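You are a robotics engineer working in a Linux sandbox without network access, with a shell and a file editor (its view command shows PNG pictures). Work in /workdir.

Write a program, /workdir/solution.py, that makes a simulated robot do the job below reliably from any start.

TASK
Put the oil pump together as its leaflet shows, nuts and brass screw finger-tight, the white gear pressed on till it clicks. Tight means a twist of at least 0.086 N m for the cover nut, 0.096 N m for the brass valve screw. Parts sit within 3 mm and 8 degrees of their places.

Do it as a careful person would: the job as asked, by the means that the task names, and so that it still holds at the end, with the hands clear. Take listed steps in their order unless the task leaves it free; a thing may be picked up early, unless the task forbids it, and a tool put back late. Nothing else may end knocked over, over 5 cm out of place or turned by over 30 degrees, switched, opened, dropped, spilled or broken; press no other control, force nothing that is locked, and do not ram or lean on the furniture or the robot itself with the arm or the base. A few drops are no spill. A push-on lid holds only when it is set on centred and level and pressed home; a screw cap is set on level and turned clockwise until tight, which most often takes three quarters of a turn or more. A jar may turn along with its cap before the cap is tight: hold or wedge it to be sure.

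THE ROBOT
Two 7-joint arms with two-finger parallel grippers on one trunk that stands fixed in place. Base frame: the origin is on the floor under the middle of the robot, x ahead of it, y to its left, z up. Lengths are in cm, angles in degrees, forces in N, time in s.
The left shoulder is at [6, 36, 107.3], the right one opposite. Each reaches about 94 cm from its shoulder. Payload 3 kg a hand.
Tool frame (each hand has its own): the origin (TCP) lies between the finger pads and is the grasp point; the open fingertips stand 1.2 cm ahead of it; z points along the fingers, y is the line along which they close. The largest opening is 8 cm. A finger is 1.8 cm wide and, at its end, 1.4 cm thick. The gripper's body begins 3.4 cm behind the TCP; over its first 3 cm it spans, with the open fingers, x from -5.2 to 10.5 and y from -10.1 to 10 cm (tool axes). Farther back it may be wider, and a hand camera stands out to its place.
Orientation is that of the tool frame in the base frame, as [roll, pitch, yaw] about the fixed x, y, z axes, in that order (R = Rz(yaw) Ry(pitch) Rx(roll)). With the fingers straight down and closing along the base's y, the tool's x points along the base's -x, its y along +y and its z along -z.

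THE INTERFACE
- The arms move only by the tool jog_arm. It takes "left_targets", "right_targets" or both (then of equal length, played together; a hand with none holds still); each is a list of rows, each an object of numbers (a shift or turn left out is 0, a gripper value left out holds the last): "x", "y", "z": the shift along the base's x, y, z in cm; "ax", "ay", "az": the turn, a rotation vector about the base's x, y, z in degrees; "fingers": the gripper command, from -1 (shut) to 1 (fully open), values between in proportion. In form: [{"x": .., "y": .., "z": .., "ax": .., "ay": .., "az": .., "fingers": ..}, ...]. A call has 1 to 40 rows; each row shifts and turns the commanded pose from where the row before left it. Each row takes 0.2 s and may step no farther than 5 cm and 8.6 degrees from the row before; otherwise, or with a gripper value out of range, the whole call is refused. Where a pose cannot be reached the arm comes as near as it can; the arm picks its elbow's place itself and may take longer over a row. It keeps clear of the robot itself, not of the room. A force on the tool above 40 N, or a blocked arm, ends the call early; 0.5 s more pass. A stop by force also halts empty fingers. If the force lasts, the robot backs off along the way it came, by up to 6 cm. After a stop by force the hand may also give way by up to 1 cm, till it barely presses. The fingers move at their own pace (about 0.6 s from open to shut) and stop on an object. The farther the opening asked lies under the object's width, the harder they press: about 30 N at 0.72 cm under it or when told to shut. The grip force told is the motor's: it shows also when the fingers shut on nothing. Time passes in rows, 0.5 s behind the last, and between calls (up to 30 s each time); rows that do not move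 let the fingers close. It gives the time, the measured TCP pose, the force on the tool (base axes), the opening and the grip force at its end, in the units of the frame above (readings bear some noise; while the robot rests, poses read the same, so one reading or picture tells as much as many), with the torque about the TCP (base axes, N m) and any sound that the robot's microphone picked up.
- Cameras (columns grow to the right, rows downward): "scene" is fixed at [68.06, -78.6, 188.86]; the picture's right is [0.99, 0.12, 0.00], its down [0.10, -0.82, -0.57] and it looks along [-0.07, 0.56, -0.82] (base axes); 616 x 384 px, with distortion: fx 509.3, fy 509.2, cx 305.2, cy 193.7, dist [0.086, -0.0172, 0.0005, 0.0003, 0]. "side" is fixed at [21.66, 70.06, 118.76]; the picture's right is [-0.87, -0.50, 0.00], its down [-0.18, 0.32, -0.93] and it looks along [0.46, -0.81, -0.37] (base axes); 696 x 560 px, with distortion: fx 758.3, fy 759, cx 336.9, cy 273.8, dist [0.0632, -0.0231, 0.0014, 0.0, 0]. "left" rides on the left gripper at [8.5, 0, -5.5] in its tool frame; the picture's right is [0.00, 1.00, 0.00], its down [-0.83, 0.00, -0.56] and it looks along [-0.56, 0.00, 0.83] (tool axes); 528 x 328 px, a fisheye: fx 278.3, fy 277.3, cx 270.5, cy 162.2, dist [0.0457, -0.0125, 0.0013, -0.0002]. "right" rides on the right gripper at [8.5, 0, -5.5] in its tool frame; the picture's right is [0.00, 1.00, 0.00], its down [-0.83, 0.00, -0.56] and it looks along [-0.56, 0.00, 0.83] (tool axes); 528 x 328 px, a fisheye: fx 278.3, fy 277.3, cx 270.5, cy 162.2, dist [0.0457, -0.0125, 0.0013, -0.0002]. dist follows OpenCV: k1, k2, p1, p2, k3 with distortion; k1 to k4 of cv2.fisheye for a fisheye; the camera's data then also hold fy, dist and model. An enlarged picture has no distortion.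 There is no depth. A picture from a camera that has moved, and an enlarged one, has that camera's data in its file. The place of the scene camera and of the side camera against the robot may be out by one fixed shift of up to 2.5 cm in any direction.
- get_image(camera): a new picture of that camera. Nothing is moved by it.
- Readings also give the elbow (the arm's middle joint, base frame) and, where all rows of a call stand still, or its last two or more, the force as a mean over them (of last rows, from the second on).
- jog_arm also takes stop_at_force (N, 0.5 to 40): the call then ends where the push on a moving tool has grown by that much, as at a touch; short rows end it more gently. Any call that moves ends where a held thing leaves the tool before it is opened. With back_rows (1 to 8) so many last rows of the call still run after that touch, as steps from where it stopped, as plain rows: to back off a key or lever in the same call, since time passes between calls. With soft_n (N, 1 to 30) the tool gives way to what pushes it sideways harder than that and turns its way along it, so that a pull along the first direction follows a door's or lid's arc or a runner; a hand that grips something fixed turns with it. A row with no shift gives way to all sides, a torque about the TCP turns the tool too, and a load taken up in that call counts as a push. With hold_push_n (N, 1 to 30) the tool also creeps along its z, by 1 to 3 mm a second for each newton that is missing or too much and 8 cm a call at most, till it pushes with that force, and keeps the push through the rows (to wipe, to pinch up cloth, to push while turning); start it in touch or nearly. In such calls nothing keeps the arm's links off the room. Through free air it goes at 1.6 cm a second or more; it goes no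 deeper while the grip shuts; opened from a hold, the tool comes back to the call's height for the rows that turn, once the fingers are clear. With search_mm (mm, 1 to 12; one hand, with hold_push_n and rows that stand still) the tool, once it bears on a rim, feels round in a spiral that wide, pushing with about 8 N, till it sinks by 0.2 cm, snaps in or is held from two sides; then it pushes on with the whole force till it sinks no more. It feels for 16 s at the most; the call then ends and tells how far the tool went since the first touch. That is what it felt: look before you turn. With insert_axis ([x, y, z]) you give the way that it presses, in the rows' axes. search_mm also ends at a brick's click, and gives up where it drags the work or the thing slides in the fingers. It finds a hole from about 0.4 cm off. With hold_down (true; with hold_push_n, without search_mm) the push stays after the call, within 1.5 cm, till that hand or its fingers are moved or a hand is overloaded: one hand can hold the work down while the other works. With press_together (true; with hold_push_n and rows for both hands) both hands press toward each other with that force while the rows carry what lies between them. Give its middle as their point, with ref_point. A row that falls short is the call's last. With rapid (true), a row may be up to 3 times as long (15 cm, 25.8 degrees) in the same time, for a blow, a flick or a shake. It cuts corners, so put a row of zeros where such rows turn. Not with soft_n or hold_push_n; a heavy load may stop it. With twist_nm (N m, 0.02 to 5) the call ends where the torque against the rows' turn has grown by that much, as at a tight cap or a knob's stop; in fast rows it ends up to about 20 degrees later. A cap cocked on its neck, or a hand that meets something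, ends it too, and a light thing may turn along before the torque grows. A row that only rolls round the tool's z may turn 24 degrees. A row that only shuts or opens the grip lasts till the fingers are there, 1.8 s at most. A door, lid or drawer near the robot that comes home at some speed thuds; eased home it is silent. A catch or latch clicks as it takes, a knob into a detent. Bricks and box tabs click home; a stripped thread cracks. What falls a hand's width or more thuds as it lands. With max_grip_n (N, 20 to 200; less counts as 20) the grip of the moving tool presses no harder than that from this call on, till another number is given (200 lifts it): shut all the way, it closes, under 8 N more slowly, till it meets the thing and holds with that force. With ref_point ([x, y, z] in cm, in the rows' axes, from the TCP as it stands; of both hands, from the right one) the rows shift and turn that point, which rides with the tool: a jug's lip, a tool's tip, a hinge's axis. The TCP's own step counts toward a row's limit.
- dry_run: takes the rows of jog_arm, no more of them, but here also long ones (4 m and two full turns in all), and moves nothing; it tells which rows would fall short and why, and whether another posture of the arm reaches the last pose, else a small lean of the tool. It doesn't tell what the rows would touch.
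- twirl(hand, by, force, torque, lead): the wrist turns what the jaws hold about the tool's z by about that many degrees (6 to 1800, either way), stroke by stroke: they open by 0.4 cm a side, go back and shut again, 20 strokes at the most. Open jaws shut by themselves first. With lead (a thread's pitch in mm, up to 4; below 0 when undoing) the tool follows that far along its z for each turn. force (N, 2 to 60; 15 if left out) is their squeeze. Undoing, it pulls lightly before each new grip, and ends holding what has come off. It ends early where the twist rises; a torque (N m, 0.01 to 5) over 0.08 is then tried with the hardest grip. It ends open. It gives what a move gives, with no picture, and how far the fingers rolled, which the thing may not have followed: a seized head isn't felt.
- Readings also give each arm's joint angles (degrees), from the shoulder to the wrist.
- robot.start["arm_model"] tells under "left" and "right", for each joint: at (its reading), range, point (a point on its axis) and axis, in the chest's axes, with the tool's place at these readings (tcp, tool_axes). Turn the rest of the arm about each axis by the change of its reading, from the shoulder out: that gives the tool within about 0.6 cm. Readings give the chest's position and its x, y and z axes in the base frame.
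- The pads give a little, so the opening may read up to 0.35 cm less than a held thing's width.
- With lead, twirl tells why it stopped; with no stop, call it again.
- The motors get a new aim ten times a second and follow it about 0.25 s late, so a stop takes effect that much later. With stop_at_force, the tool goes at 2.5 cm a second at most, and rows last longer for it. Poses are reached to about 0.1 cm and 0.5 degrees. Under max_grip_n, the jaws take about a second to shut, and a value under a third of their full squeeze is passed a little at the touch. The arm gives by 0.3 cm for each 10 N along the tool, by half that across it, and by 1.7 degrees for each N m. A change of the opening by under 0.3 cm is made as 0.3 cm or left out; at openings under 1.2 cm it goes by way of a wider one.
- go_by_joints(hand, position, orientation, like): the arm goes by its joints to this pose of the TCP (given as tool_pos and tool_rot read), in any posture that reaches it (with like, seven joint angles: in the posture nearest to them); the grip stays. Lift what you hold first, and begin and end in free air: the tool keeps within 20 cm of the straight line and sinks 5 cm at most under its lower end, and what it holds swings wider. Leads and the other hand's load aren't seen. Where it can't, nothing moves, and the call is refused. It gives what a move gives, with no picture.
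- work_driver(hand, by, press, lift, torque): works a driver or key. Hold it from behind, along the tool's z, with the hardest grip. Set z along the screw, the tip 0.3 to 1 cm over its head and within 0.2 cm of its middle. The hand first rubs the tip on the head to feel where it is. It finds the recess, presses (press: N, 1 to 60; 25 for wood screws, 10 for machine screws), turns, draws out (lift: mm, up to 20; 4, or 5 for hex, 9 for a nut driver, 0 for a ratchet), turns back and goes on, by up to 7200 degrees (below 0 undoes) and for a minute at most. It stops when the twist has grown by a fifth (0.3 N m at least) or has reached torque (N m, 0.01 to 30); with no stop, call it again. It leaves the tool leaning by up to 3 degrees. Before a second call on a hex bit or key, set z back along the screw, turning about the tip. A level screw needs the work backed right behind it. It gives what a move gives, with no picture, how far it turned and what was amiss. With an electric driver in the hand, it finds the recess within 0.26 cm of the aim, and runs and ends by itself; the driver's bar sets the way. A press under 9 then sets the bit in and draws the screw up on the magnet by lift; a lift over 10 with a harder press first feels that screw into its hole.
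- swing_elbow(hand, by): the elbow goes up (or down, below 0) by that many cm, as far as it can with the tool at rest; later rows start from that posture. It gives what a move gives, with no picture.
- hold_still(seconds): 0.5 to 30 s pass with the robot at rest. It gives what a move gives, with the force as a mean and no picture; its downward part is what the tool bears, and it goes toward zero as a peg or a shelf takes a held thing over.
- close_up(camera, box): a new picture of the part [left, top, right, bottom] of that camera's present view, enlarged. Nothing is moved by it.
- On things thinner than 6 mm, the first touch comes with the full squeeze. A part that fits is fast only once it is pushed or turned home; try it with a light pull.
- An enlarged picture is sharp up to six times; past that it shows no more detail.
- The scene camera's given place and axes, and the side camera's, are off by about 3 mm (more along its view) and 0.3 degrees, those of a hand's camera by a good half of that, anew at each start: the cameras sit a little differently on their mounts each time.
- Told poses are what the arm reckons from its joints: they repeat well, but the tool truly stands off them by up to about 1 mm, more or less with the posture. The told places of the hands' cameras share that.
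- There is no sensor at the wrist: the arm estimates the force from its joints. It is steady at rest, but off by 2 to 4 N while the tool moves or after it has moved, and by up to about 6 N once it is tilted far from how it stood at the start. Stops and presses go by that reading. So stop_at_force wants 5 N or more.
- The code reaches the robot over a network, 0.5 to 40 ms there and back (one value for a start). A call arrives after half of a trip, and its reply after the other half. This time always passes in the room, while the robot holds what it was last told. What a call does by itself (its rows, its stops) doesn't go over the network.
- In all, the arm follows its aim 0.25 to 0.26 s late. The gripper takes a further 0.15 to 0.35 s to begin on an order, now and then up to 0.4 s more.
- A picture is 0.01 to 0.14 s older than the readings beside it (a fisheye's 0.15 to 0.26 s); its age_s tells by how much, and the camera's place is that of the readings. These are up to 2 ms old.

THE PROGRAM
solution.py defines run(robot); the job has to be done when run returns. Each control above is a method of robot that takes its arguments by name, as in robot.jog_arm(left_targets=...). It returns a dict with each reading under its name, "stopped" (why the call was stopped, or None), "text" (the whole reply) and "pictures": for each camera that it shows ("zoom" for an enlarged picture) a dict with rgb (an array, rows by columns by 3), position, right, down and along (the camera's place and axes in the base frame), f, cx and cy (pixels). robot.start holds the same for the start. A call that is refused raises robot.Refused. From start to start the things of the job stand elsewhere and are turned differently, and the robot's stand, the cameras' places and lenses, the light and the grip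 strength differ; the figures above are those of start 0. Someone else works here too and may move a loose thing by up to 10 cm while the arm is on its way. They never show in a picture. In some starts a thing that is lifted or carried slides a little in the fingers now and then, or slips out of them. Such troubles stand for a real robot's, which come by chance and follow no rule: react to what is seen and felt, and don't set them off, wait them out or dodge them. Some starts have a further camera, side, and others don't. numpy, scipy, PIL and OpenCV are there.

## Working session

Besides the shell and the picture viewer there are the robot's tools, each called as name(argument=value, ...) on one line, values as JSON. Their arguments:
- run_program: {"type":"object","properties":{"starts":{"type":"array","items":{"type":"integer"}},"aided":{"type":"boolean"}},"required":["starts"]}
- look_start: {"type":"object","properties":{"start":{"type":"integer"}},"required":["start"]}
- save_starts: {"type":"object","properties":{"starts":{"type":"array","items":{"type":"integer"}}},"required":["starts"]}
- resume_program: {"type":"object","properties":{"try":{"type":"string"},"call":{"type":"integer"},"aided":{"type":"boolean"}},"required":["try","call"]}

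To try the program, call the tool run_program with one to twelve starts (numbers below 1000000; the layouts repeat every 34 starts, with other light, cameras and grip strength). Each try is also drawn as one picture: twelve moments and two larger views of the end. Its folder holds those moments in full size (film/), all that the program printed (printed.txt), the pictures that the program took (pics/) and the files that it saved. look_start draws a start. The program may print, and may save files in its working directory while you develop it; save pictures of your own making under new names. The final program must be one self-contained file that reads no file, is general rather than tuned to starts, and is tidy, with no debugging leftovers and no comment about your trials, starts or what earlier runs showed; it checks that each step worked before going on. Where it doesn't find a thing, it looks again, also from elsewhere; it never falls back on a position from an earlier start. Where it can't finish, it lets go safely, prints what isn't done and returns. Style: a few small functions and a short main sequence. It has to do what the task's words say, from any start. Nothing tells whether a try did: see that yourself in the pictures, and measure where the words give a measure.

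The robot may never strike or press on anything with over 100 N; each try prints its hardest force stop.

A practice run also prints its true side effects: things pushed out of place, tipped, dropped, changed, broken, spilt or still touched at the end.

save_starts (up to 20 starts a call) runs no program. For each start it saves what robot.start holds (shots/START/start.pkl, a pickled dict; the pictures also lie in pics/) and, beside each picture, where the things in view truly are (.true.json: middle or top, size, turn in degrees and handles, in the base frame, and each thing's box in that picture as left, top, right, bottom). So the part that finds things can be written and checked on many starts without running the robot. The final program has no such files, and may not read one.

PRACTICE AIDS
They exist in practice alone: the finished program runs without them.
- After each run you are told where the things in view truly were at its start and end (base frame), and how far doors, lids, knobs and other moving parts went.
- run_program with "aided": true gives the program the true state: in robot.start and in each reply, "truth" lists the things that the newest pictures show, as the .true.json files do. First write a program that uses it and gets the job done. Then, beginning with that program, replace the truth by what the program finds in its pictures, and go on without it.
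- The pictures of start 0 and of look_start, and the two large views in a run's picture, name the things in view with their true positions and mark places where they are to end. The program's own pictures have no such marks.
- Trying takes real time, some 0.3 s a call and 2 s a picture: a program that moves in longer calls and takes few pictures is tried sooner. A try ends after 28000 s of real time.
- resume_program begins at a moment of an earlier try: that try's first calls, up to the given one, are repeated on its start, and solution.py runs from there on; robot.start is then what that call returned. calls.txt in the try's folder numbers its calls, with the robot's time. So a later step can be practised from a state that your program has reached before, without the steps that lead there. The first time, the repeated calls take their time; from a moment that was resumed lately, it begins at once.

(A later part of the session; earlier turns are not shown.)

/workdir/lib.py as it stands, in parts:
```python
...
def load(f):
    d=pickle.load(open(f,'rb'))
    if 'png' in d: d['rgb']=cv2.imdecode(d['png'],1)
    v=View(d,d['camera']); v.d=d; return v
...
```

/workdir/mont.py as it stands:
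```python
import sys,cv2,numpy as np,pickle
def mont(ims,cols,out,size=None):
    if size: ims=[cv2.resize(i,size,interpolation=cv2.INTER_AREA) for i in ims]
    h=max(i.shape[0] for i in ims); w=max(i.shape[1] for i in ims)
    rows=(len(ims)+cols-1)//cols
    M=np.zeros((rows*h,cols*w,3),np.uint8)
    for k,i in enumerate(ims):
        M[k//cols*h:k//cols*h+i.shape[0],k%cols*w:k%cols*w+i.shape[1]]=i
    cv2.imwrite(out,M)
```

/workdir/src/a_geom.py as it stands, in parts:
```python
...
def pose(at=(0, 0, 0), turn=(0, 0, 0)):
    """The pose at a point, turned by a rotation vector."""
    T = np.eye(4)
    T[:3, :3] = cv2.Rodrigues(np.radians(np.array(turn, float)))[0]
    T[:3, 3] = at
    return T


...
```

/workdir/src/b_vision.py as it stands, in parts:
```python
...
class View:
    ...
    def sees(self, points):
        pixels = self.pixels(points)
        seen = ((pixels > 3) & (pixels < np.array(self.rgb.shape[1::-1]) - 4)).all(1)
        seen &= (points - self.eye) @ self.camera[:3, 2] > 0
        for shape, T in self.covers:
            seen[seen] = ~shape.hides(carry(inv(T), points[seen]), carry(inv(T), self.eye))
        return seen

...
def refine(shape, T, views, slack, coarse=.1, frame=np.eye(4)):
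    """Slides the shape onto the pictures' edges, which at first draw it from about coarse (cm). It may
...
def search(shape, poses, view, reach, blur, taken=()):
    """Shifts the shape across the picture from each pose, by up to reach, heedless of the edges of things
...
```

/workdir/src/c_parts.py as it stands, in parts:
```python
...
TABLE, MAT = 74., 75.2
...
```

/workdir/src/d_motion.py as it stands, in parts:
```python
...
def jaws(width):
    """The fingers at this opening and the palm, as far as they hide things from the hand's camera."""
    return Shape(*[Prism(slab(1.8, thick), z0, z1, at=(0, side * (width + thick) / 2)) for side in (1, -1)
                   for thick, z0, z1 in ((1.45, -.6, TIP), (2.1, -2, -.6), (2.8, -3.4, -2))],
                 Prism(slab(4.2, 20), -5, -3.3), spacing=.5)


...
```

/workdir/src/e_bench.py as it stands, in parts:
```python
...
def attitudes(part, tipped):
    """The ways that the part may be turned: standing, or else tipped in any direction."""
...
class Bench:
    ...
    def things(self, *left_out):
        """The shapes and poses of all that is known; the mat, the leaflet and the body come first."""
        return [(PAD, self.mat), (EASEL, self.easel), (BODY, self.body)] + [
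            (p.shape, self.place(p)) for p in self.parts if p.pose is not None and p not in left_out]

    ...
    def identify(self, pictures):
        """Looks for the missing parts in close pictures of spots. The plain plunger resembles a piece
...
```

```bash
cd /workdir && cat src/c_parts.py src/c2_list.py src/d_motion.py
```

```text
# ---------------------------------------------------------------- the pump's parts (origin: the middle of the foot)

TABLE, MAT = 74., 75.2
POCKET, VALVE, STUDS = (0, .256), (0, -5.), ((-3.6, 0), (3.6, 0))
FLOOR, FLANGE, STUD_TOP, TOWER = 2.6, 4.02, 6.1, 5.85
FLANGE_OUTLINE = hull((0, 0, 2.8), *[(x, -POCKET[1], 1) for x, _ in STUDS])
TEETH = np.interp(np.abs(wrap(np.arange(360), 15)), (2.3, 5.8), (2.5, 2.15))

BODY = Shape(Prism(FLANGE_OUTLINE, 2.55, FLANGE, (0, .06), POCKET), Prism(FLANGE_OUTLINE, 1.2, 2.55, at=POCKET),
             Prism(disc(4.29), FLOOR, FLANGE, (0, .05), POCKET, hole=True), Prism(disc(.8), 1.3, FLOOR, hole=True),
             *[Prism(disc(.76), FLANGE, STUD_TOP, at=stud) for stud in STUDS],
             Prism(disc(2.4), 1.2, TOWER, (0, .06), VALVE), Prism(disc(1.28), 1.3, TOWER, (0, .1), VALVE, hole=True),
             Prism(slab(11.2, 14.6, .8), 0, 1.2, (0, .05), (0, -.8)))
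OUTER = Shape(Prism(disc(4.2), 0, 1.4, (.04, .04)), Prism(lobed(5, 1.52, .217, -.007), 0, 1.4, (.04, .04), hole=True))
INNER = Shape(Prism(lobed(4, 1.2, .218), 0, 1.4, (.04, .04)), Prism(polygon(4, .89), 0, 1.4, (.04, .04), hole=True),
              spacing=.07)
SHAFT = Shape(Prism(disc(.77), 0, 1.52), Prism(polygon(4, .75), 1.52, 2.93), Prism(disc(1.19), 2.93, 4.85, (.08, .08)),
              Prism(disc(1), 4.85, 6.25, (0, .1)), spacing=.05)
HOLDER = Shape(Prism(disc(2.6), 0, 1, (0, .03)), Prism(disc(1.04), 0, 1, hole=True))
COVER = Shape(Prism(hull((0, 0, 2.7), *[(x, y, 1) for x, y in STUDS]), 0, .9, (.06, .06)),
              Prism(disc(2.4), .9, 1.7, (0, .05)), Prism(disc(1.29), 0, 1.7, (0, .05), hole=True),
              *[Prism(disc(.88), 0, .9, (0, .06), stud, hole=True) for stud in STUDS])
NUT = Shape(Prism(disc(1.7), 0, .235, (.04, .04)), Prism(polygon(6, 1.3), .235, 1.13, (0, .06)),
            Prism(disc(.86), 0, 1.13, (.06, .06), hole=True), spacing=.05)
GEAR = Shape(Prism(TEETH, 0, .85), Prism(disc(2.3), .85, 1.38, (0, .04)),
             Prism(disc(1.06), 0, 1.38, (.04, .04), hole=True))
PLUNGER = Shape(Prism(disc(1.2), 0, 1.8, (.1, .1)), spacing=.04)
SPRING = Shape(Prism(disc(1.2), 0, 1.9), Prism(disc(.93), 0, 1.9, hole=True), spacing=.04)
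SCREW = Shape(Prism(disc(1.25), 0, .69), Prism(disc(2.08), .69, .83, (.04, .04)),
              Prism(polygon(6, 1.9), .83, 1.85, (0, .087)), spacing=.05)

PAD = Shape(Prism(slab(20, 62, .3), TABLE - MAT, 0), spacing=.3)
EASEL = Shape(*[Prism(slab(19.3 - .577 * z, 42), z, z + 2.4, at=(9.65 + .289 * z, 0)) for z in range(0, 26, 2)],
              spacing=5)
PRINT = Shape(lines=np.array([((u, y), (v, w)) for u, v, y, w in
                              [(0, 20, y, y) for y in (-21, -10.1, 0, 10.1, 21)] +
                              [(u, u, -20, 20) for u in (0, 9.55, 18.4)] +
                              [(1.4, 8, y, y) for y in (-10.5, -19.5)] + [(u, u, -10.7, -19.3) for u in (1.2, 8.1)]])
              @ [[.5, 0, .866], [0, 1, 0]] + (0, 0, .4), spacing=.3)


@dataclass(eq=False)
class Part:
    name: str
    shape: Shape
    period: int                # the turn after which it looks the same; 0 if round
    seat: tuple = None         # where its foot belongs, in the body's frame
    key: int = None            # its heading there, where that matters
    mouth: float = 0           # the height at which its foot first meets the body
    release: float = 0         # the height of its foot when it is let go
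    holds: tuple = ()          # the heights on it that the fingertips may reach down to, the best first
    flats: int = 0             # the turn from one pair of faces to the next; 0 if it is held by a round part
    waist: float = .7          # where it is held when it lies on its side
    grip: int = 200
    pitch: float = 0
    two_way: bool = False      # either end may be up
    tint: str = None
    pose: np.ndarray = None    # as last seen; once fitted, in the body's frame
    view: View = None          # the picture that it was last seen in
    fitted: bool = False


def leaflet():
    """The parts in the order of the leaflet's steps."""
    return [
        Part('outer rotor', OUTER, 72, (*POCKET, FLOOR), -90, FLANGE, FLANGE - .45, (.65,), two_way=True),
        Part('inner rotor', INNER, 90, (0, 0, FLOOR), 0, FLANGE, FLANGE - .45, (.65,), 90, two_way=True, tint='brass'),
        Part('shaft', SHAFT, 90, (0, 0, 1.2), 0, FLANGE, 1.2, (5.1,), waist=5.4),
        Part('cover', COVER, 180, (0, 0, FLANGE), 0, 7.45, FLANGE, (1.02,)),
        *[Part('cover nut', NUT, 60, (*stud, 4.92), None, STUD_TOP, 5.6, (.35,), 60, .2, pitch=.125) for stud in STUDS],
        Part('drive gear', GEAR, 15, (0, 0, 6.2), None, 7.45, 6.33, (.25, .95)),
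        Part('relief plunger', PLUNGER, 0, (*VALVE, 1.4), None, TOWER, TOWER - .8, (1, 1.35), 0, .9, 20, two_way=True),
        Part('relief spring', SPRING, 0, (*VALVE, 3.2), None, TOWER, TOWER - .8, (1, 1.35), 0, .95, 20, two_way=True,
             tint='blue'),
        Part('valve screw', SCREW, 60, (*VALVE, 5.16), None, TOWER, 5.73, (.98, 1.3), 60, 1.2, 22, .125, tint='brass')]


# ---------------------------------------------------------------- the hands

DOWN = pose(turn=(0, 180, 0))
CAMERA = np.array([[0, -.827, -.5622, 8.5], [1, 0, 0, 0], [0, -.5622, .827, -5.52], [0, 0, 0, 1]])
TIP = 1.15
FINGER_LINES = np.array([((.66, .15, 1.125), (.66, 1.3, 1.125)), ((.87, .95, -.5), (.87, .95, .65)),
                         ((-.8, .83, -.58), (.8, .83, -.58)), ((-.87, .1, -.57), (-.87, .7, -.57)),
                         ((.87, 1.435, -.5), (.87, 1.435, .65))])


class Trouble(Exception):
    """A step did not go as it should."""


def tool_at(point, yaw, lean=0):
    """The tool pointing down. At yaw 0 its camera is on the robot's side; lean tips the fingers away from it."""
    return pose(point) @ spin(yaw) @ DOWN @ pose(turn=(0, -lean, 0))


def glide(A, B, step):
    """Tool poses from A (left out) to B, a step apart, whose yaw never goes round by the back."""
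    def numbers(T):
        yaw = heading(T @ DOWN)
        return np.r_[T[:3, 3], turn_between(spin(yaw) @ DOWN, T), yaw]
    start, change = numbers(A), numbers(B) - numbers(A)
    count = int(max(np.linalg.norm(change[:3]) / step, (np.linalg.norm(change[3:6]) + abs(change[6])) / 8)) + 1
    return [pose(n[:3], n[3:6]) @ spin(n[6]) @ DOWN for n in np.linspace(start, start + change, count + 1)[1:]]


def jaws(width):
    """The fingers at this opening and the palm, as far as they hide things from the hand's camera."""
    return Shape(*[Prism(slab(1.8, thick), z0, z1, at=(0, side * (width + thick) / 2)) for side in (1, -1)
                   for thick, z0, z1 in ((1.45, -.6, TIP), (2.1, -2, -.6), (2.8, -3.4, -2))],
                 Prism(slab(4.2, 20), -5, -3.3), spacing=.5)


class Hand:
    def __init__(self, robot, side):
        self.robot, self.side, self.sign = robot, side, 1 if side == 'left' else -1
        self.take(robot.hold_still(seconds=.5))
        self.aim, self.mount = self.pose, CAMERA
        self.lens = robot.get_image(camera=side)['pictures'][side]
        self.home = tool_at((42, 45 * self.sign, 105), 0)

    def take(self, reply):
        at, angles, self.width = (reply[f'{self.side}_{name}'] for name in ('tool_pos', 'tool_rot', 'gripper_width'))
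        self.pose = pose(at, Rotation.from_euler('xyz', angles, True).as_rotvec(True))
        self.reply = reply

    def spare(self, tools):
        """By how much the arm could stretch beyond these poses; below zero also where the wrist can't turn so."""
        out = tools[..., :3, 3] - 20.7 * tools[..., :3, 2] - (6, 36 * self.sign, 107.3)
        along = (out * tools[..., :3, 2]).sum(-1)
        spare = 71.9 - np.hypot(along, np.sqrt((out ** 2).sum(-1) - along ** 2) - 8.8)
        yaw = heading(tools @ DOWN)
        roll = self.sign * (yaw - np.degrees(np.arctan2(out[..., 1], out[..., 0])))
        return np.where((roll > -170) & (roll < 108) & (np.abs(yaw) < 170), spare, -9)

    def jog(self, rows, **options):
        self.take(self.robot.jog_arm(**{self.side + '_targets': rows}, **options))
        return not self.reply['stopped']

    def rest(self):
        self.take(self.robot.hold_still(seconds=.5))

    def move(self, *stops, step=3, free=True, **options):
        """Goes by way of the stops. In free air it starts from where it is, in touch from where it was told to be."""
        path = [self.pose if free else self.aim]
        for stop in stops:
            path += glide(path[-1], stop, step)
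        rows = [dict(zip(('x', 'y', 'z', 'ax', 'ay', 'az'), np.r_[B[:3, 3] - A[:3, 3], turn_between(A, B)].tolist()))
                for A, B in zip(path, path[1:])]
        done = all(self.jog(rows[first:first + 40], **options) for first in range(0, len(rows), 40))
        self.aim = path[-1] if done else self.pose
        return done

    def fingers(self, opening, **options):
        self.jog([{'fingers': min(opening, 8) / 4 - 1}], **options)

    def look(self, point, radius, covers=()):
        """An enlarged picture of what lies within the radius of the point."""
        camera, lens = self.pose @ self.mount, self.lens
        p = carry(inv(camera), point)
        off = np.arctan2(np.hypot(*p[:2]), p[2])
        middle = (lens['cx'], lens['cy']) + lens['f'] * off * (1 + lens['dist'][0] * off ** 2) * unit(p[:2])
        half = max(lens['f'] * radius / np.linalg.norm(p), 44)
        size = np.array(lens['rgb'].shape[1::-1])
        box = np.r_[(middle - half).clip(0, size - 30), (middle + half).clip(30, size)].astype(int).tolist()
        picture = self.robot.close_up(camera=self.side, box=box)['pictures']['zoom']
        return View(picture, camera, [(jaws(self.width), self.pose), *covers])

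    def calibrate(self):
        """Finds how the camera really sits, from where it sees the open fingers."""
        views = [self.look(carry(self.pose, (0, side * 4.7, .3)), 2.2) for side in (-1, 1)]
        lines = [(line + (0, self.width / 2, 0)) * (1, side, 1) for line in FINGER_LINES for side in (1, -1)]
        for view in views:
            view.covers = []
        seen = refine(Shape(lines=lines, spacing=.03), self.pose, views, (.25, .25, .25, .2, .2, .2), .2)
        self.mount = inv(seen) @ self.pose @ self.mount
```

```bash
cd /workdir && cat src/e_bench.py src/t5.py src/t_common.py build.py lib.py e9.py lay.py
```

```text
# ---------------------------------------------------------------- what is where on the bench

FLAT = (.5, .5, .03, .2, .2, 8)
LYING = (.3, .3, .03, 3, 3, 3)
LOOSE = (.3, .3, .3, 12, 12, 12)


def best_fit(shape, poses, view, slack, coarse):
    fits = [refine(shape, T, [view], slack, coarse) for T in poses]
    return max(((agreement(shape, T, [view]), T) for T in fits), key=lambda fit: fit[0])


def lay(shape, T, view, level):
    """Shifts the shape along the line of sight till its lowest point is at that level."""
    middle, low = carry(T, shape.middle), carry(T, shape.rims[:, :3])[:, 2].min()
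    return pose(view.point(view.pixels(middle), middle[2] + level - low) - middle) @ T


def attitudes(part, tipped):
    """The ways that the part may be turned: standing, or else tipped in any direction."""
    if not tipped:
        return [spin(a) for a in range(0, part.period or 1, 6)]
    return [spin(toward) @ pose(turn=(0, down, 0)) @ spin(a) for down in range(15, 91 if part.two_way else 181, 15)
            for toward in np.linspace(0, 360, int(22 * np.sin(np.radians(down))) + 1, endpoint=False)
            for a in range(0, part.period or 1, 15)]


class Bench:
    def __init__(self, view):
        """Finds the green mat, the pump's body on it and the leaflet behind it."""
        points = lattice(np.arange(35, 105, .25), np.arange(-70, 70, .25), MAT)[:, :, 0]
        r, g, b = np.moveaxis(cv2.blur(view.sample(view.rgb, points), (3, 3)) + 1., 2, 0)
        green = cv2.morphologyEx(np.uint8((g > 1.2 * r) & (g > 1.1 * b)), cv2.MORPH_OPEN, np.ones((3, 3)))
        _, labels, stats, _ = cv2.connectedComponentsWithStats(green)
        stats[0, cv2.CC_STAT_AREA] = 0
        region = points[labels == stats[:, cv2.CC_STAT_AREA].argmax()]
        middle, _, angle = cv2.minAreaRect(np.float32(region[:, :2]))
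        seen, self.mat = best_fit(PAD, [pose((*middle, MAT), (0, 0, wrap(angle, 90)))], view, (1, 1, *FLAT[2:]), .6)
        if seen < .4:
            raise Trouble('the mat is not in sight')
        covered = PAD.contains(carry(inv(self.mat), points.reshape(-1, 3)), .1).reshape(green.shape) & (green == 0)
        widest = points.reshape(-1, 3)[cv2.distanceTransform(np.uint8(covered), cv2.DIST_L2, 3).argmax()]
        guesses = search(BODY, [pose(widest) @ spin(a) for a in range(0, 360, 6)], view, 4, .3)
        seen, self.body = best_fit(BODY, guesses[:3], view, (1, 1, *FLAT[2:]), .4)
        guesses = [self.mat @ pose((11, y, TABLE - MAT), (0, 0, a)) for y in range(-12, 13, 4) for a in (-4, 0, 4)]
        read, self.easel = best_fit(PRINT, search(PRINT, guesses, view, 2.5, .3)[:3], view, (1, 1, *FLAT[2:]), .4)
        if min(seen, read) < .4:
            raise Trouble('the pump body or its leaflet is not in sight')
        self.steps = leaflet()
        self.parts = self.steps + [Part('shaft holder', HOLDER, 0)]

    def place(self, part):
        return self.body @ part.pose if part.fitted else part.pose

    def things(self, *left_out):
        """The shapes and poses of all that is known; the mat, the leaflet and the body come first."""
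        return [(PAD, self.mat), (EASEL, self.easel), (BODY, self.body)] + [
            (p.shape, self.place(p)) for p in self.parts if p.pose is not None and p not in left_out]

    def spots(self, view, near, radius):
        """The places where the picture shows something that is not known yet, the clearest first."""
        points = carry(self.mat, lattice(np.arange(-12.4, 24, .2), np.arange(-46, 46, .2), .05)[:, :, 0])
        bare = np.uint8(view.sees(points.reshape(-1, 3)).reshape(points.shape[:2]))
        strength = view.sample(view.corners(.35 * view.scale(near)), points) * cv2.erode(bare, np.ones((9, 9)))
        peak = (strength == cv2.dilate(strength, np.ones((15, 15)))) & (strength > .2)
        peak &= np.abs(points[..., 1] - near[1]) < radius
        spots = []
        for point in points[peak][np.argsort(-strength[peak])]:
            if all(np.linalg.norm(point - other) > 2.5 for other in spots):
                spots.append(point)
        return spots

    def possible(self, part, T):
        """Whether the part could be there: on the table or the mat, and not inside anything."""
        points = carry(T, np.r_[part.shape.rims[::3, :3], [part.shape.middle]])
        under = carry(inv(self.mat), points[-1:]) * (1, 1, 0)
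        inside = [shape.contains(carry(inv(C), points), -.3 if shape is PAD else -.1).mean()
                  for shape, C in self.things(part) if shape is not EASEL]
        return max(inside) < .03 and (points[:, 2].min() < MAT - .5 or PAD.contains(under, .3)[0])

    def match(self, part, view, spot, tipped):
        """How well the part fits what the picture shows near the spot, and in which pose."""
        shape, blur = part.shape, .06 + .02 * part.shape.size
        poses = [lay(shape, pose(spot) @ R @ pose(-shape.middle), view, MAT) for R in attitudes(part, tipped)]
        guesses = search(shape, poses, view, 1.5 + .45 * shape.size, blur, view.covers[3:])
        fits = [(0, None)]
        for T, level in product(guesses[:10 if tipped else 2], (TABLE, MAT)):
            for slack in (LOOSE, LOOSE, LYING) if tipped else (FLAT,):
                T = refine(shape, lay(shape, T, view, level), [view], slack, 1.5 * blur if slack != LYING else .05)
            shown = view.sees(view.edges(shape, T, whole=True)[0]).mean()
            if shown > .45 and view.tint(shape, T) == part.tint and self.possible(part, T):
                fits.append((agreement(shape, T, [view]) - .1 * (1 - shown), T))
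        return max(fits, key=lambda fit: fit[0])

    def identify(self, pictures):
        """Looks for the missing parts in close pictures of spots. The plain plunger resembles a piece
        of almost anything, so it comes last."""
        missing = sorted((p for p in self.parts if p.pose is None), key=lambda p: -p.shape.size)
        for plain, tipped, part in product((False, True), (False, True), missing):
            if part.pose is None and (part.shape is PLUNGER) == plain:
                best = .53
                for view, spot in pictures:
                    view.covers[1:] = self.things(part)
                    if best < .62 and view.sees(spot[None])[0]:
                        score, T = self.match(part, view, spot, tipped)
                        if score > best:
                            best, part.pose, part.view = score, T, view

def viewpoint(eye, yaw=0, lean=-5):
    return pose(eye) @ tool_at((0, 0, 0), yaw, lean) @ pose(-CAMERA[:3, 3])
def find_mat(view):
    points=lattice(np.arange(40,100,.25),np.arange(-60,50,.25),MAT)[:,:,0]
    r,g,b=np.moveaxis(cv2.blur(view.sample(view.rgb,points),(3,3))+1.,2,0)
    green=((g>1.25*r)&(g>1.1*b)).astype(np.uint8)
    green=cv2.morphologyEx(green,cv2.MORPH_OPEN,np.ones((3,3)))
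    _,labels,stats,_=cv2.connectedComponentsWithStats(green)
    big=np.isin(labels,1+np.flatnonzero(stats[1:,4]>1000))
    centre,sides,angle=cv2.minAreaRect(points[big][:,:2].astype(np.float32))
    T=pose((*centre,MAT),(0,0,wrap(angle,90)))
    T1=refine(PAD,T,[view],(1,1,.02,.05,.05,2),.6)
    inside=PAD.contains(carry(inv(T1),points.reshape(-1,3)),.1).reshape(green.shape)
    depth=cv2.distanceTransform((inside&(green==0)).astype(np.uint8),cv2.DIST_L2,3)
    return T1,sides,points.reshape(-1,3)[depth.argmax()]
def spots(view,M):
    points=carry(M,lattice(np.arange(-12.3,20,.2),np.arange(-44,44,.2),0)[:,:,0])
    free=view.sees(points.reshape(-1,3)+(0,0,.05)).reshape(points.shape[:2]).astype(np.uint8)
    free=cv2.erode(free,np.ones((11,11)))
    strength=view.sample(view.corners(.35*view.scale(M[:3,3]*(1,0,1)+view.eye*(0,1,0))),points)*free
    peak=(strength==cv2.dilate(strength,np.ones((15,15))))&(strength>.2)
    o=np.argsort(-strength[peak])
    return points[peak][o],strength[peak][o]
def run(robot):
    t0=time.time()
    robot=Spy(robot); L,R=Hand(robot,'left'),Hand(robot,'right')
    for h in (L,R):
        h.move(h.home,step=4.5); h.rest(); h.calibrate(); print('mount',h.side,(h.mount@inv(CAMERA))[:3,3],turn_between(CAMERA,h.mount))
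    R.move(viewpoint((40,-6,113),0,8),step=4.5); R.rest()
    v=R.look(np.array((72,-5,75.)),45)
    M,sides,p=find_mat(v)
    Bs=search(BODY,[pose(p)@spin(a) for a in range(0,360,6)],v,4,.3)
    B=max([refine(BODY,B,[v],(1,1,.03,.1,.1,5),.4) for B in Bs[:3]],key=lambda B:agreement(BODY,B,[v]))
    Ls=search(PRINT,[M@pose((11,y,TABLE-MAT),(0,0,a)) for y in (-4,0,4) for a in (-3,0,3)],v,2.5,.3)
    E=max([refine(PRINT,B,[v],(1,1,.03,.1,.1,3),.4) for B in Ls[:3]],key=lambda B:agreement(PRINT,B,[v]))
    keep(v,'wide',[(PAD,M),(BODY,B),(PRINT,E)])
    for s,T in ((PAD,M),(BODY,B),(PRINT,E)): print(P(T),agreement(s,T,[v]))
    hand=R
    for y in (-30,-10,10,30):
        T=viewpoint(carry(M,(-10,y,25)))
        h=max((L,R),key=lambda h:h.spare(T))
        if h is not hand: hand.move(hand.home,step=4.5); hand=h
        hand.move(T,step=4.5); hand.rest()
        print(hand.side,hand.spare(T),hand.pose[:3,3]-T[:3,3])
        v=hand.look(carry(M,(2,y,0)),16,[(BODY,B),(EASEL,E)])
        keep(v,'sv',tool=hand.pose,M=M,B=B,E=E)
        done=[]
        for p,st in zip(*spots(v,M)):
            dy=carry(inv(M),p)[1]-y
            if abs(dy)>10.5 and not (abs(y)==30 and dy*y>0): continue
            if any(np.linalg.norm(p-q)<3 for q in done): continue
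            done.append(p)
            keep(hand.look(p,6),'z',tool=hand.pose,M=M,B=B,E=E,p=p,st=st)
    print('time',time.time()-t0)


import pickle, time, re
np.set_printoptions(precision=3, suppress=True, linewidth=160)
N=[0]
def keep(view,name,items=(),**k):
    im=view.rgb[:,:,::-1].copy()
    for shape,T in items:
        _,px,_=view.edges(shape,T)
        for u in px:
            cv2.circle(im,tuple(np.rint(u*8).astype(int).tolist()),5,(0,0,255),-1,cv2.LINE_AA,3)
    N[0]+=1
    if items: cv2.imwrite('%03d_%s.jpg'%(N[0],name),im)
    pickle.dump(dict(png=cv2.imencode('.png',view.rgb)[1],f=view.f,cx=view.centre[0],cy=view.centre[1],camera=view.camera,poses=[T for s,T in items],**k),open('%03d_%s.pkl'%(N[0],name),'wb'))
def P(T): return '%s yaw %.1f tilt %.1f'%(T[:3,3].round(3),heading(T),tilt(T))
class Spy:
    def __init__(s,robot): s.r=robot; s.start=robot.start; s.Refused=robot.Refused; s.n=0; s.h='left'; s.loud=False; s.truth=robot.start.get('truth')
    def __getattr__(s,name):
        def call(**k):
            r=getattr(s.r,name)(**k); s.n+=1
            if r.get('truth'): s.truth=r['truth']
            extra=[l for l in r['text'].split('\n') if not re.match(r'(t|left_|right_|chest)[a-z_ ]*:',l) and l.strip() and 'joints allow' not in l]
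            if name not in('close_up','get_image') and (extra or s.loud):
                s.h=h='left' if 'left_targets' in k or k.get('hand')=='left' else 'right' if name!='hold_still' else s.h
                print('   #%d %s t=%s'%(s.n,name,r.get('t')),{a:b for a,b in k.items() if 'targets' not in a},r.get(h+'_tool_pos'),r.get(h+'_wrist_force'),r.get(h+'_torque'),r.get(h+'_gripper_width'),extra,[q for q in r if not re.match('left|right|chest|t$|text|stopped|pictures|truth',q)])
            return r
        return call
import sys
parts=sys.argv[1:]
open('/workdir/solution.py','w').write(''.join(open(f'/workdir/src/{p}.py').read() for p in parts))
compile(open('/workdir/solution.py').read(),'solution.py','exec')
import os; os.environ['OMP_NUM_THREADS']='1'; os.environ['OPENBLAS_NUM_THREADS']='1'
import pickle,glob,time,sys
for _p in os.environ.get('SRC','a_geom b_vision c_parts c2_list d_motion e_bench').split(): exec(open(f'/workdir/src/{_p}.py').read())
np.set_printoptions(precision=3, suppress=True, linewidth=170)
from mont import mont
def load(f):
    d=pickle.load(open(f,'rb'))
    if 'png' in d: d['rgb']=cv2.imdecode(d['png'],1)
    v=View(d,d['camera']); v.d=d; return v
def overlay(view,items,k=1,col=(0,0,255)):
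    im=cv2.resize(view.rgb[:,:,::-1],None,fx=k,fy=k,interpolation=cv2.INTER_CUBIC)
    for shape,T in items:
        px=view.edges(shape,T)[1]
        for u in px: cv2.circle(im,tuple(np.rint(((u+.5)*k-.5)*8).astype(int).tolist()),5,col,-1,cv2.LINE_AA,3)
    return im
def P(T): return '%s yaw %.1f tilt %.1f'%(T[:3,3].round(2),heading(T),tilt(T))
def ortho(view,z,x0,x1,y0,y1,k):
    X,Y=np.meshgrid(np.arange(x1,x0,-1/k),np.arange(y1,y0,-1/k),indexing='ij')
    px=view.pixels(np.stack([X,Y,np.full_like(X,z)],-1)).astype(np.float32)
    return cv2.remap(view.rgb[:,:,::-1].copy(),px,None,cv2.INTER_CUBIC)
from lib import *
import lay
NAME={'shaft':'pump shaft','cover':'pump cover','drive gear':'white drive gear','relief spring':'blue relief spring','valve screw':'brass valve screw'}
for s in map(int,sys.argv[1:]):
    t0=time.time(); d=sorted(glob.glob(f'runs/0*_start{s}/*_wide.pkl'))[-1].rsplit('/',1)[0]
    b=Bench(load(glob.glob(d+'/*_wide.pkl')[0]))
    pics=[]
    for f in sorted(glob.glob(d+'/*_z.pkl')):
        v=load(f); v.covers=[(jaws(8),v.d['tool'])]; pics.append((v,v.d['p']+(0,0,.05)))
    log={}; m0=b.match
    def m(part,view,spot,tipped):
        r=m0(part,view,spot,tipped); log.setdefault((id(part),tipped),[]).append(r[0]); return r
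    b.match=m
    b.identify(pics); out=[]; ims=[]
    for p in b.parts:
        tr=[t for t in lay.L[s] if t['name']==NAME.get(p.name,p.name)]
        sc=[np.round(sorted(log.get((id(p),k),[]))[::-1][:3],2) for k in (False,True)]
        if p.pose is None: out.append(f'   MISSING {p.name} {sc}'); continue
        if not tr: continue
        mid=carry(p.pose,p.shape.middle); t=min(tr,key=lambda t:np.linalg.norm(mid-t['centre'])); e=mid-t['centre']
        if t['tilt'] or np.linalg.norm(e)>.25 or len(sc[1]):
            out.append(f"   {p.name} err {e.round(2)} tilt {tilt(p.pose):.0f}/{t['tilt']} {sc}")
            cv2.imwrite(f'v/id_{s}_{p.name[-4:]}.png',overlay(p.view,[(p.shape,p.pose)]))
    print(s,'%.0f s'%(time.time()-t0),*out,sep='\n',flush=True)
import json,glob,numpy as np
L={}
for s in range(34):
    d={}
    for f in glob.glob(f'shots/{s}/pics/*.true.json'):
        j=json.load(open(f))
        for t in (j if isinstance(j,list) else j.get('things',j)):
            d[(t['name'],tuple(t['centre']))]=t
    L[s]=list(d.values())
def centre(s):
    ts=L[s]
    sh=[t for t in ts if t['name']=='pump shaft']
    bo=[t for t in ts if t['name']=='oil pump body']
    return np.array(bo[0]['centre']) if bo else np.array(sh[0]['centre'])-(1.3,26.5,0)
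if __name__=='__main__':
    import cv2
    col={'blue relief spring':(255,0,0),'brass valve screw':(0,140,255),'cover nut':(0,0,0),'inner rotor':(0,170,170),'outer rotor':(200,0,200),'pump cover':(130,130,130),'relief plunger':(200,170,0),'white drive gear':(0,0,255)}
    k=22; im=np.full((36*k,84*k,3),255,np.uint8)
    px=lambda x,y:(int((42-y)*k),int((18-x)*k))
    for s,ts in L.items():
        c=centre(s)
        for t in ts:
            if t['name'] in col:
                p=np.array(t['centre'])-c
                cv2.circle(im,px(*p[:2]),int(min(t['size'][:2])/2*k),col[t['name']],4 if t['tilt']>3 else 1,cv2.LINE_AA)
                u=px(*p[:2]); cv2.putText(im,str(s),(u[0]-8,u[1]+4),0,.4,col[t['name']],1,cv2.LINE_AA)
    cv2.rectangle(im,px(-5.6,-7.3),px(5.6,7.3),(0,0,0),2); cv2.rectangle(im,px(-13,-31),px(7,31),(0,150,0),2); cv2.rectangle(im,px(7.8,-21),px(27,21),(0,0,0),2)
    cv2.imwrite('v/lay.png',im)
    for s in L: print(s,centre(s)[:2],[(t['name'],(np.array(t['centre'])-centre(s))[:2].round(1).tolist(),t['centre'][2],t['tilt']) for t in L[s] if t['name'] in col and t['tilt']>2])
```

```bash
cd /workdir && cat src_old1/t_common.py; ls src_old1; cat e10.py e11.py; cat m.py; ls runs; df -h . | tail -1
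```

```text
import pickle, time, re
np.set_printoptions(precision=3, suppress=True, linewidth=160)
FINGER_LINES = np.array([((.66, .15, 1.125), (.66, 1.3, 1.125)), ((.87, .95, -.5), (.87, .95, .65)), ((-.8, .83, -.58), (.8, .83, -.58)),
    ((-.87, .1, -.57), (-.87, .7, -.57)), ((.87, 1.435, -.5), (.87, 1.435, .65))])
def finger_edges(width):
    return Shape(lines=[(l + (0, width / 2, 0)) * (1, s, 1) for l in FINGER_LINES for s in (1, -1)], spacing=.03)
def jaws(width):
    return Shape(*[Prism(slab(1.8, t), z0, z1, at=(0, s * (width + t) / 2)) for s in (1, -1) for t, z0, z1 in ((1.45, -.6, 1.15), (2.2, -3.4, -.6))], spacing=1)
N=[0]
def draw(view,items,name):
    im=view.rgb[:,:,::-1].copy()
    for shape,T in items:
        _,px,_=view.edges(shape,T)
        for u in px:
            cv2.circle(im,tuple(np.rint(u*8).astype(int).tolist()),6,(0,0,255),-1,cv2.LINE_AA,3)
    N[0]+=1
    cv2.imwrite('%03d_%s.png'%(N[0],name),im)
    pickle.dump(dict(rgb=view.rgb,f=view.f,cx=view.centre[0],cy=view.centre[1],camera=view.camera,poses=[T for s,T in items]),open('%03d_%s.pkl'%(N[0],name),'wb'))
def P(T): return '%s yaw %.1f tilt %.1f'%(T[:3,3].round(3),heading(T),tilt(T))
class Spy:
    def __init__(s,robot): s.r=robot; s.start=robot.start; s.Refused=robot.Refused; s.n=0; s.h='left'; s.loud=False; s.truth=robot.start.get('truth')
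    def __getattr__(s,name):
        def call(**k):
            r=getattr(s.r,name)(**k); s.n+=1
            if r.get('truth'): s.truth=r['truth']
            extra=[l for l in r['text'].split('\n') if not re.match(r'(t|left_|right_|chest)[a-z_ ]*:',l) and l.strip() and 'joints allow' not in l]
            if name not in('close_up','get_image') and (extra or s.loud):
                s.h=h='left' if 'left_targets' in k or k.get('hand')=='left' else 'right' if name!='hold_still' else s.h
                print('   #%d %s t=%s'%(s.n,name,r.get('t')),{a:b for a,b in k.items() if 'targets' not in a},r.get(h+'_tool_pos'),r.get(h+'_wrist_force'),r.get(h+'_torque'),r.get(h+'_gripper_width'),extra,[q for q in r if not re.match('left|right|chest|t$|text|stopped|pictures|truth',q)])
            return r
        return call
def calibrate(hand):
    hand.rest()
    shape=finger_edges(hand.width)
    views=[hand.look(carry(hand.pose,(0,s*4.7,.3)),2.2) for s in(-1,1)]
    T=refine(shape,hand.pose,views,(.25,.25,.25,.2,.2,.2),(.2,.1,.05,.025,0))
    for v in views: draw(v,[(shape,T)],'cal')
    D=inv(hand.pose)@T
    print('cal',hand.side,D[:3,3],turn_between(np.eye(4),D),agreement(shape,T,views))
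    hand.mount=inv(T)@hand.pose@hand.mount
def truths(robot):
    robot.get_image(camera='scene'); out={}
    for t in robot.start['truth']+robot.truth:
        out.setdefault(t['name'],{})[tuple(t['centre'])]=t
    return {k:list(v.values()) for k,v in out.items()}
def tpose(t,off=0): return pose(t['centre'][:2]+[t['foot_top_z'][0]],(0,0,t['yaw']+off))
def fit(hand,shape,T,radius,name,slack=(.3,.3,.1,.3,.3,5),covers=(),blurs=(.15,.1,.05,.025,0),height=.7):
    v=hand.look(carry(T,(0,0,height)),radius,[(jaws(hand.width),hand.pose),*covers])
    T1=refine(shape,T,[v],slack,blurs); draw(v,[(shape,T1)],name)
    print('fit',name,P(T1),'d',T1[:3,3]-T[:3,3],'agree %.2f'%agreement(shape,T1,[v]))
    return T1
def travel(hand,T,z=86):
    a,b=hand.aim.copy(),T.copy(); a[2,3]=max(a[2,3],z); b[2,3]=max(b[2,3],z)
    hand.move(a,b,T); hand.rest()
def pick(hand,shape,T,yaw,tip,name,width,radius=3,grip=200,lean=0):
    """tip: height of fingertips over the part's foot"""
    G=tool_at(carry(T,(0,0,tip)),yaw,lean)@pose((0,0,-1.15))
    hand.fingers(min(8,width+1.6))
    travel(hand,pose((0,0,3.5))@G)
    T1=fit(hand,shape,T,radius,name)
    G=pose(T1[:3,3]-T[:3,3],(0,0,0))@G; G=pose(G[:3,3])@spin(wrap(heading(T1)-heading(T)))@pose(-G[:3,3])@G
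    hand.move(G,step=1.5); hand.rest()
    hand.fingers(0,max_grip_n=grip); hand.rest()
    print('width',hand.width,'force',hand.force)
    held=inv(hand.pose)@T1; held[1,3]=0
    hand.shift(0,0,3,step=1.5)
    return held
def hover(hand,shape,held,B,goal,clear,name,radius=3.5,covers=()):
    """goal in body frame; returns updated held and B"""
    travel(hand,pose((0,0,clear))@B@goal@inv(held))
    for k in range(2):
        H=fit(hand,shape,hand.pose@held,radius,name+'_held',(.15,.15,.15,2,2,3),blurs=(.1,.05,.025,0))
        held=inv(hand.pose)@H
        B=fit(hand,BODY,B,6,name+'_body',(.2,.2,.2,.2,.2,.5),[(shape,H),*covers],(.1,.05,.025,0),height=4)
        want=pose((0,0,clear))@B@goal
        err=want[:3,3]-H[:3,3]; print('err',err,turn_between(H,want))
        D=want@inv(H)
        hand.move(D@hand.pose); hand.rest()
    return held,B
def screw(hand,c,foot,tip,af,yaw,lean,span,pitch=.125,grip=200):
    """hand holds the part at yaw; c axis xy"""
    def at(y,z): return pose((*c[:2],z+tip))@spin(y)@DOWN@pose(turn=(0,-lean,0))@pose((0,0,-1.15))
    total=0
    for stroke in range(60):
        w=hand.width
        for k in range(1,int(span/20)+1):
            foot-=pitch/18
            hand.move(at(yaw-20*k,foot),free=False); total+=20
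            if hand.width>w+.05 or hand.stopped:
                print('tight after',total,hand.width,hand.torque,hand.stopped,foot); hand.fingers(af+.6); hand.shift(0,0,2); return
        print('stroke',stroke,total,w,hand.width,hand.force,hand.torque)
        hand.fingers(af+.55)
        hand.move(at(yaw-span,foot+1.),at(yaw-span/2,foot+1.),at(yaw,foot+1.)); hand.move(at(yaw,foot)); print('   off',hand.pose[:3,3]-hand.aim[:3,3])
        hand.fingers(0,max_grip_n=grip)
        if hand.width>w+.05: print('regrip wide',hand.width)
a_geom.py
b_vision.py
c_parts.py
d_motion.py
t1.py
t2.py
t3.py
t4.py
t_common.py
from lib import *
import lay as LY
ims=[]
for s,name in ((30,'cover nut'),(31,'cover nut'),(0,'cover nut'),(24,'relief plunger')):
    d=f'runs/017_start{s}'
    b=Bench(load(glob.glob(d+'/*_wide.pkl')[0]))
    t=max([t for t in LY.L[s] if t['name']==name],key=lambda t:t['tilt'])
    vs=[load(f) for f in glob.glob(d+'/*_z.pkl')]
    v=min(vs,key=lambda v:np.linalg.norm(v.d['p']-t['centre'])); v.covers=[(jaws(8),v.d['tool'])]+b.things()
    p=[p for p in b.parts if p.name==name][0]
    t0=time.time(); sc,T=b.match(p,v,v.d['p'],True); print(sc,P(T),carry(T,p.shape.middle)-t['centre'],time.time()-t0)
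    u=(v.pixels(np.array(t['centre']))*3).astype(int).clip(230,528*3-230)
    for it in ([],[(p.shape,T)]): ims.append(overlay(v,it,3)[u[1]-230:u[1]+230,u[0]-230:u[0]+230])
mont(ims,4,'v/a.png')
from lib import *
import lay as LY
out=[]
for s in map(int,sys.argv[2:]):
    d=f'runs/017_start{s}'
    b=Bench(load(glob.glob(d+'/*_wide.pkl')[0]))
    pics=[]
    for f in sorted(glob.glob(d+'/*_z.pkl')):
        v=load(f); v.covers=[(jaws(8),v.d['tool'])]; pics.append((v,v.d['p']+(0,0,.05)))
    m0=b.match; b.match=lambda p,v,sp,t: (0,None) if t else m0(p,v,sp,t)
    b.identify(pics)
    for name in ('cover nut','relief plunger'):
      p=[q for q in leaflet() if q.name==name][0]
      for v,sp in pics:
        v.covers[1:]=b.things()
        if v.sees(sp[None])[0]:
            sc,T=m0(p,v,sp,True)
            if sc>.4:
                u=(v.pixels(carry(T,p.shape.middle))*2).astype(int).clip(120,528*2-120)
                im=overlay(v,[(p.shape,T)],2)[u[1]-120:u[1]+120,u[0]-120:u[0]+120].copy(); cv2.putText(im,'%d %.2f t%.0f'%(s,sc,tilt(T)),(3,14),0,.55,(255,0,255),2)
                out.append((sc,im))
pickle.dump(out,open(sys.argv[1],'wb'))
import sys,glob
from mont import *
# usage: m.py out cols dir pat1 pat2...
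out,cols,d=sys.argv[1],int(sys.argv[2]),sys.argv[3]
fs=[]
for p in sys.argv[4:]: fs+=sorted(glob.glob(f'{d}/{p}.png'))
ims=[]
for f in fs:
    i=cv2.imread(f); cv2.putText(i,f.split('/')[-1][:-4],(4,16),0,.55,(0,255,255),1); ims.append(i)
import os
sz=os.environ.get('SZ')
mont(ims,cols,'v/'+out+'.png',(int(sz),int(sz)) if sz else None)
003_start0
004_start0
005_start0
006_start0
007_start4
008_start4
009_start4
010_start4
011_start4
012_start4
013_start4
014_start4
015_start4
016_start0
016_start24
016_start6
016_start7
017_start0
017_start1
017_start14
017_start18
017_start23
017_start24
017_start29
017_start30
017_start31
017_start32
017_start4
017_start7
/dev/vda        252G  2.5G   79G   4% /
```

View /workdir/start0/pics/000_scene.png

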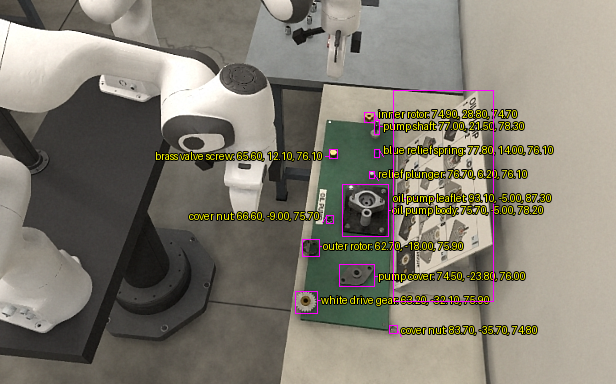

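View /workdir/v/lay.png

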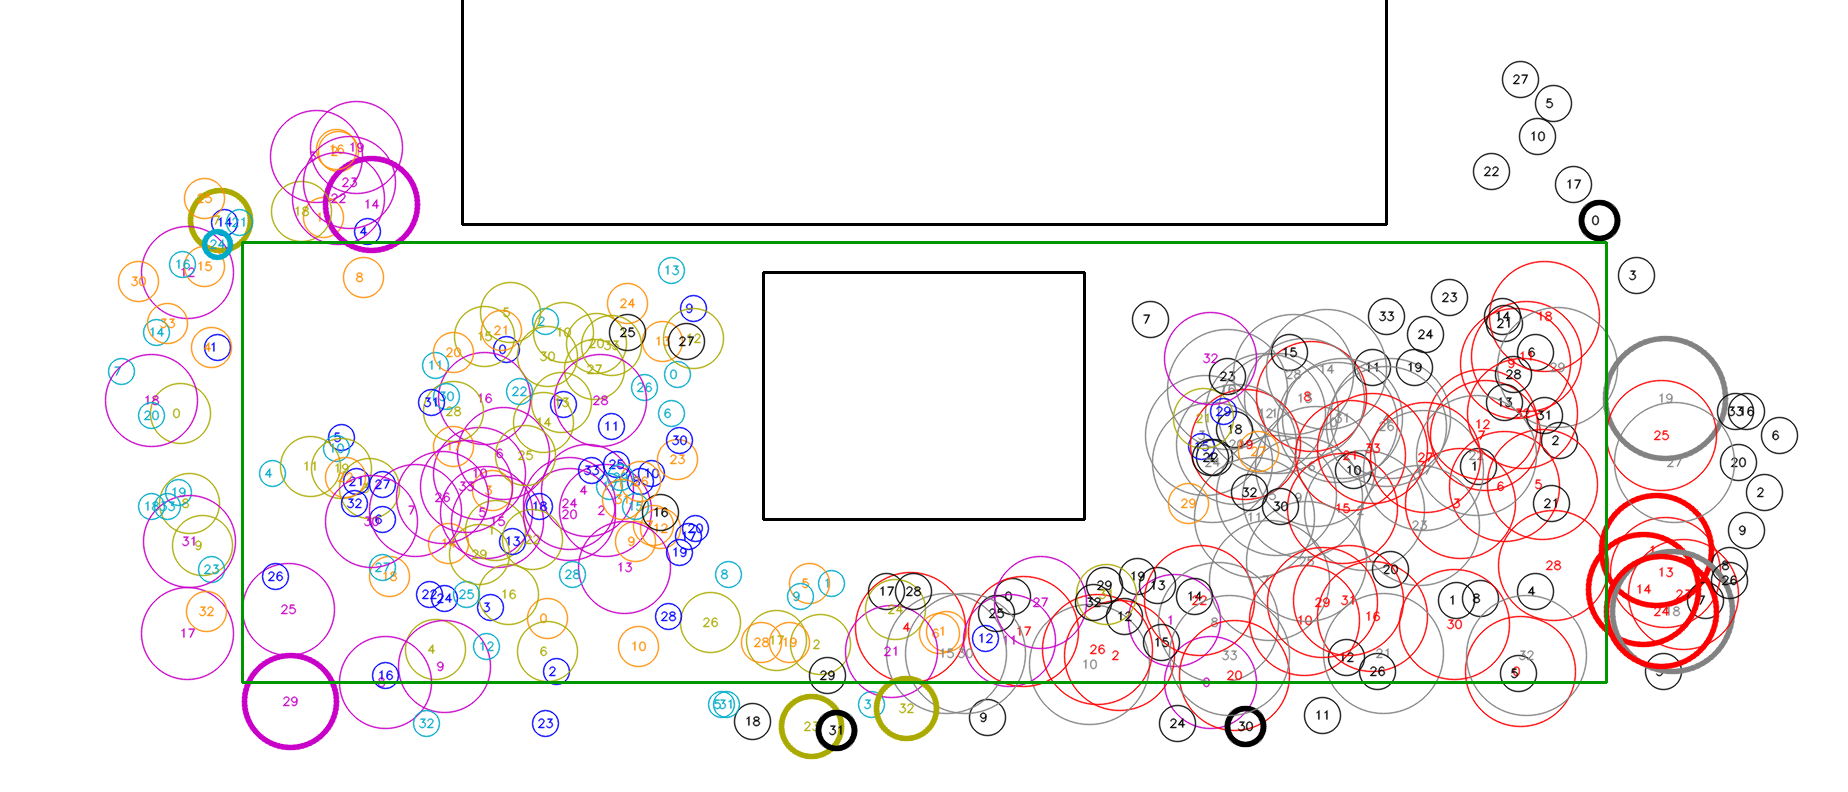

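```bash
cd /workdir && (python3 e9.py 0 1 4 7 14 18 > o1 2>&1 & python3 e9.py 23 24 29 30 31 32 > o2 2>&1; wait; cat o1 o2); python3 lay.py | cut -c1-200 | grep -v '\[\]$'
```

```text
0
81 s
   cover nut err [ 0.13  0.05 -0.04] tilt 101/102 [array([0.26, 0.26, 0.22]), array([0.61, 0.56, 0.51])]
1
38 s
   drive gear err [ 0.   -0.06  0.02] tilt 15/15 [array([0.31, 0.18, 0.17]), array([0.77])]
4
17 s
7
94 s
   inner rotor err [0.1  0.01 0.01] tilt 90/90 [array([0.26, 0.17, 0.  ]), array([0.74, 0.  , 0.  ])]
14
52 s
   outer rotor err [ -2.43 -47.66   1.88] tilt 48/19 [array([0.27, 0.21, 0.17]), array([0.65, 0.59, 0.56])]
   drive gear err [0.02 0.04 0.02] tilt 18/18 [array([0.33, 0.15, 0.14]), array([0.79])]
18
54 s
   cover err [-0.04 -0.01 -0.07] tilt 11/12 [array([0.45, 0.44, 0.44]), array([0.66])]
23
90 s
   inner rotor err [0.13 0.24 0.14] tilt 93/90 [array([0.29, 0.25, 0.2 ]), array([0.6, 0. , 0. ])]
24
65 s
   drive gear err [ 0.01 -0.02  0.  ] tilt 15/14 [array([0.33, 0.14, 0.14]), array([0.77])]
   relief plunger err [0.05 0.   0.01] tilt 90/90 [array([0.45, 0.39, 0.26]), array([0.71, 0.59, 0.49])]
29
137 s
   outer rotor err [ 0.06 -0.01  0.02] tilt 30/30 [array([0.27, 0.16, 0.15]), array([0.74, 0.58, 0.57])]
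   MISSING inner rotor [array([0.22, 0.  , 0.  ]), array([0, 0, 0])]
30
103 s
   cover nut err [11.54 34.82  0.47] tilt 51/0 [array([0.28, 0.22, 0.22]), array([0.61, 0.59, 0.52])]
31
112 s
   MISSING cover nut [array([0.29, 0.25, 0.22]), array([0.52, 0.51, 0.51])]
32
66 s
   inner rotor err [ 0.03 -0.13  0.08] tilt 46/45 [array([0.27, 0.24, 0.22]), array([0.77, 0.44, 0.  ])]
0 [75.7 -5. ] [('cover nut', [8.0, -30.7], 74.8, 102)]
1 [75.7 -5. ] [('white drive gear', [-7.0, -33.3], 75.3, 15)]
7 [ 80.7 -15. ] [('inner rotor', [8.0, 32.0], 75.1, 90)]
14 [70.7 -5. ] [('outer rotor', [8.7, 25.1], 75.3, 19), ('white drive gear', [-8.8, -32.7], 75.4, 18)]
18 [ 80.7 -15. ] [('pump cover', [-9.8, -34.0], 75.5, 12)]
19 [75.7 -5. ] [('pump cover', [-0.1, -33.7], 75.5, 11)]
23 [ 70.7 -10. ] [('inner rotor', [-15.0, 5.1], 75.1, 90)]
24 [65.7 -5. ] [('relief plunger', [6.9, 32.1], 74.6, 90), ('white drive gear', [-9.8, -33.5], 75.3, 14)]
29 [ 80.7 -10. ] [('outer rotor', [-13.9, 28.8], 75.6, 30)]
30 [80.7  0. ] [('cover nut', [-15.0, -14.6], 74.7, 96)]
31 [70.7 -5. ] [('cover nut', [-15.2, 4.0], 74.7, 101)]
32 [80.7  5. ] [('inner rotor', [-14.2, 0.8], 75.3, 45)]
```

```bash
cd /workdir && cat > e12.py <<'EOF'
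from lib import *
import lay as LY
NAME={'shaft':'pump shaft','cover':'pump cover','drive gear':'white drive gear','relief spring':'blue relief spring','valve screw':'brass valve screw'}
def setup(s):
    d=f'runs/017_start{s}'
    b=Bench(load(glob.glob(d+'/*_wide.pkl')[0]))
    pics=[]
    for f in sorted(glob.glob(d+'/*_z.pkl')):
        v=load(f); v.covers=[(jaws(8),v.d['tool'])]; pics.append((v,v.d['p']+(0,0,.05)))
    return b,pics
if __name__=='__main__':
  for s in map(int,sys.argv[1:]):
    b,pics=setup(s)
    m0=b.match; b.match=lambda p,v,sp,t: (0,None) if t else m0(p,v,sp,t)
    b.identify(pics)
    out=[]
    for k,p in enumerate(b.parts):
      if p.pose is None:
        for i,(view,spot) in enumerate(pics):
            view.covers[1:]=b.things()
            if not view.sees(spot[None])[0]: continue
            shape, blur = p.shape, .06 + .02 * p.shape.size
            poses = [lay(shape, pose(spot) @ R @ pose(-shape.middle), view, MAT) for R in attitudes(p, True)]
            guesses = search(shape, poses, view, 1.5 + .45 * shape.size, blur, view.covers[3:])
            for r,(T, level) in enumerate(product(guesses[:10], (TABLE, MAT))):
                for slack in (LOOSE, LOOSE, LYING):
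                    T = refine(shape, lay(shape, T, view, level), [view], slack, 1.5 * blur if slack != LYING else .05)
                out.append((k,i,r,T))
    pickle.dump((out,[p.pose for p in b.parts]),open(f'/tmp/cand{s}.pkl','wb'))
EOF
(python3 e12.py 0 1 7 14 18 29 > o1 2>&1 & python3 e12.py 23 24 30 31 32 > o2 2>&1; wait; cat o1 o2)
```

```text
Still running in the background as job /tmp/bash_jobs.1000/ce7c95193eeb (pid 3389).
```

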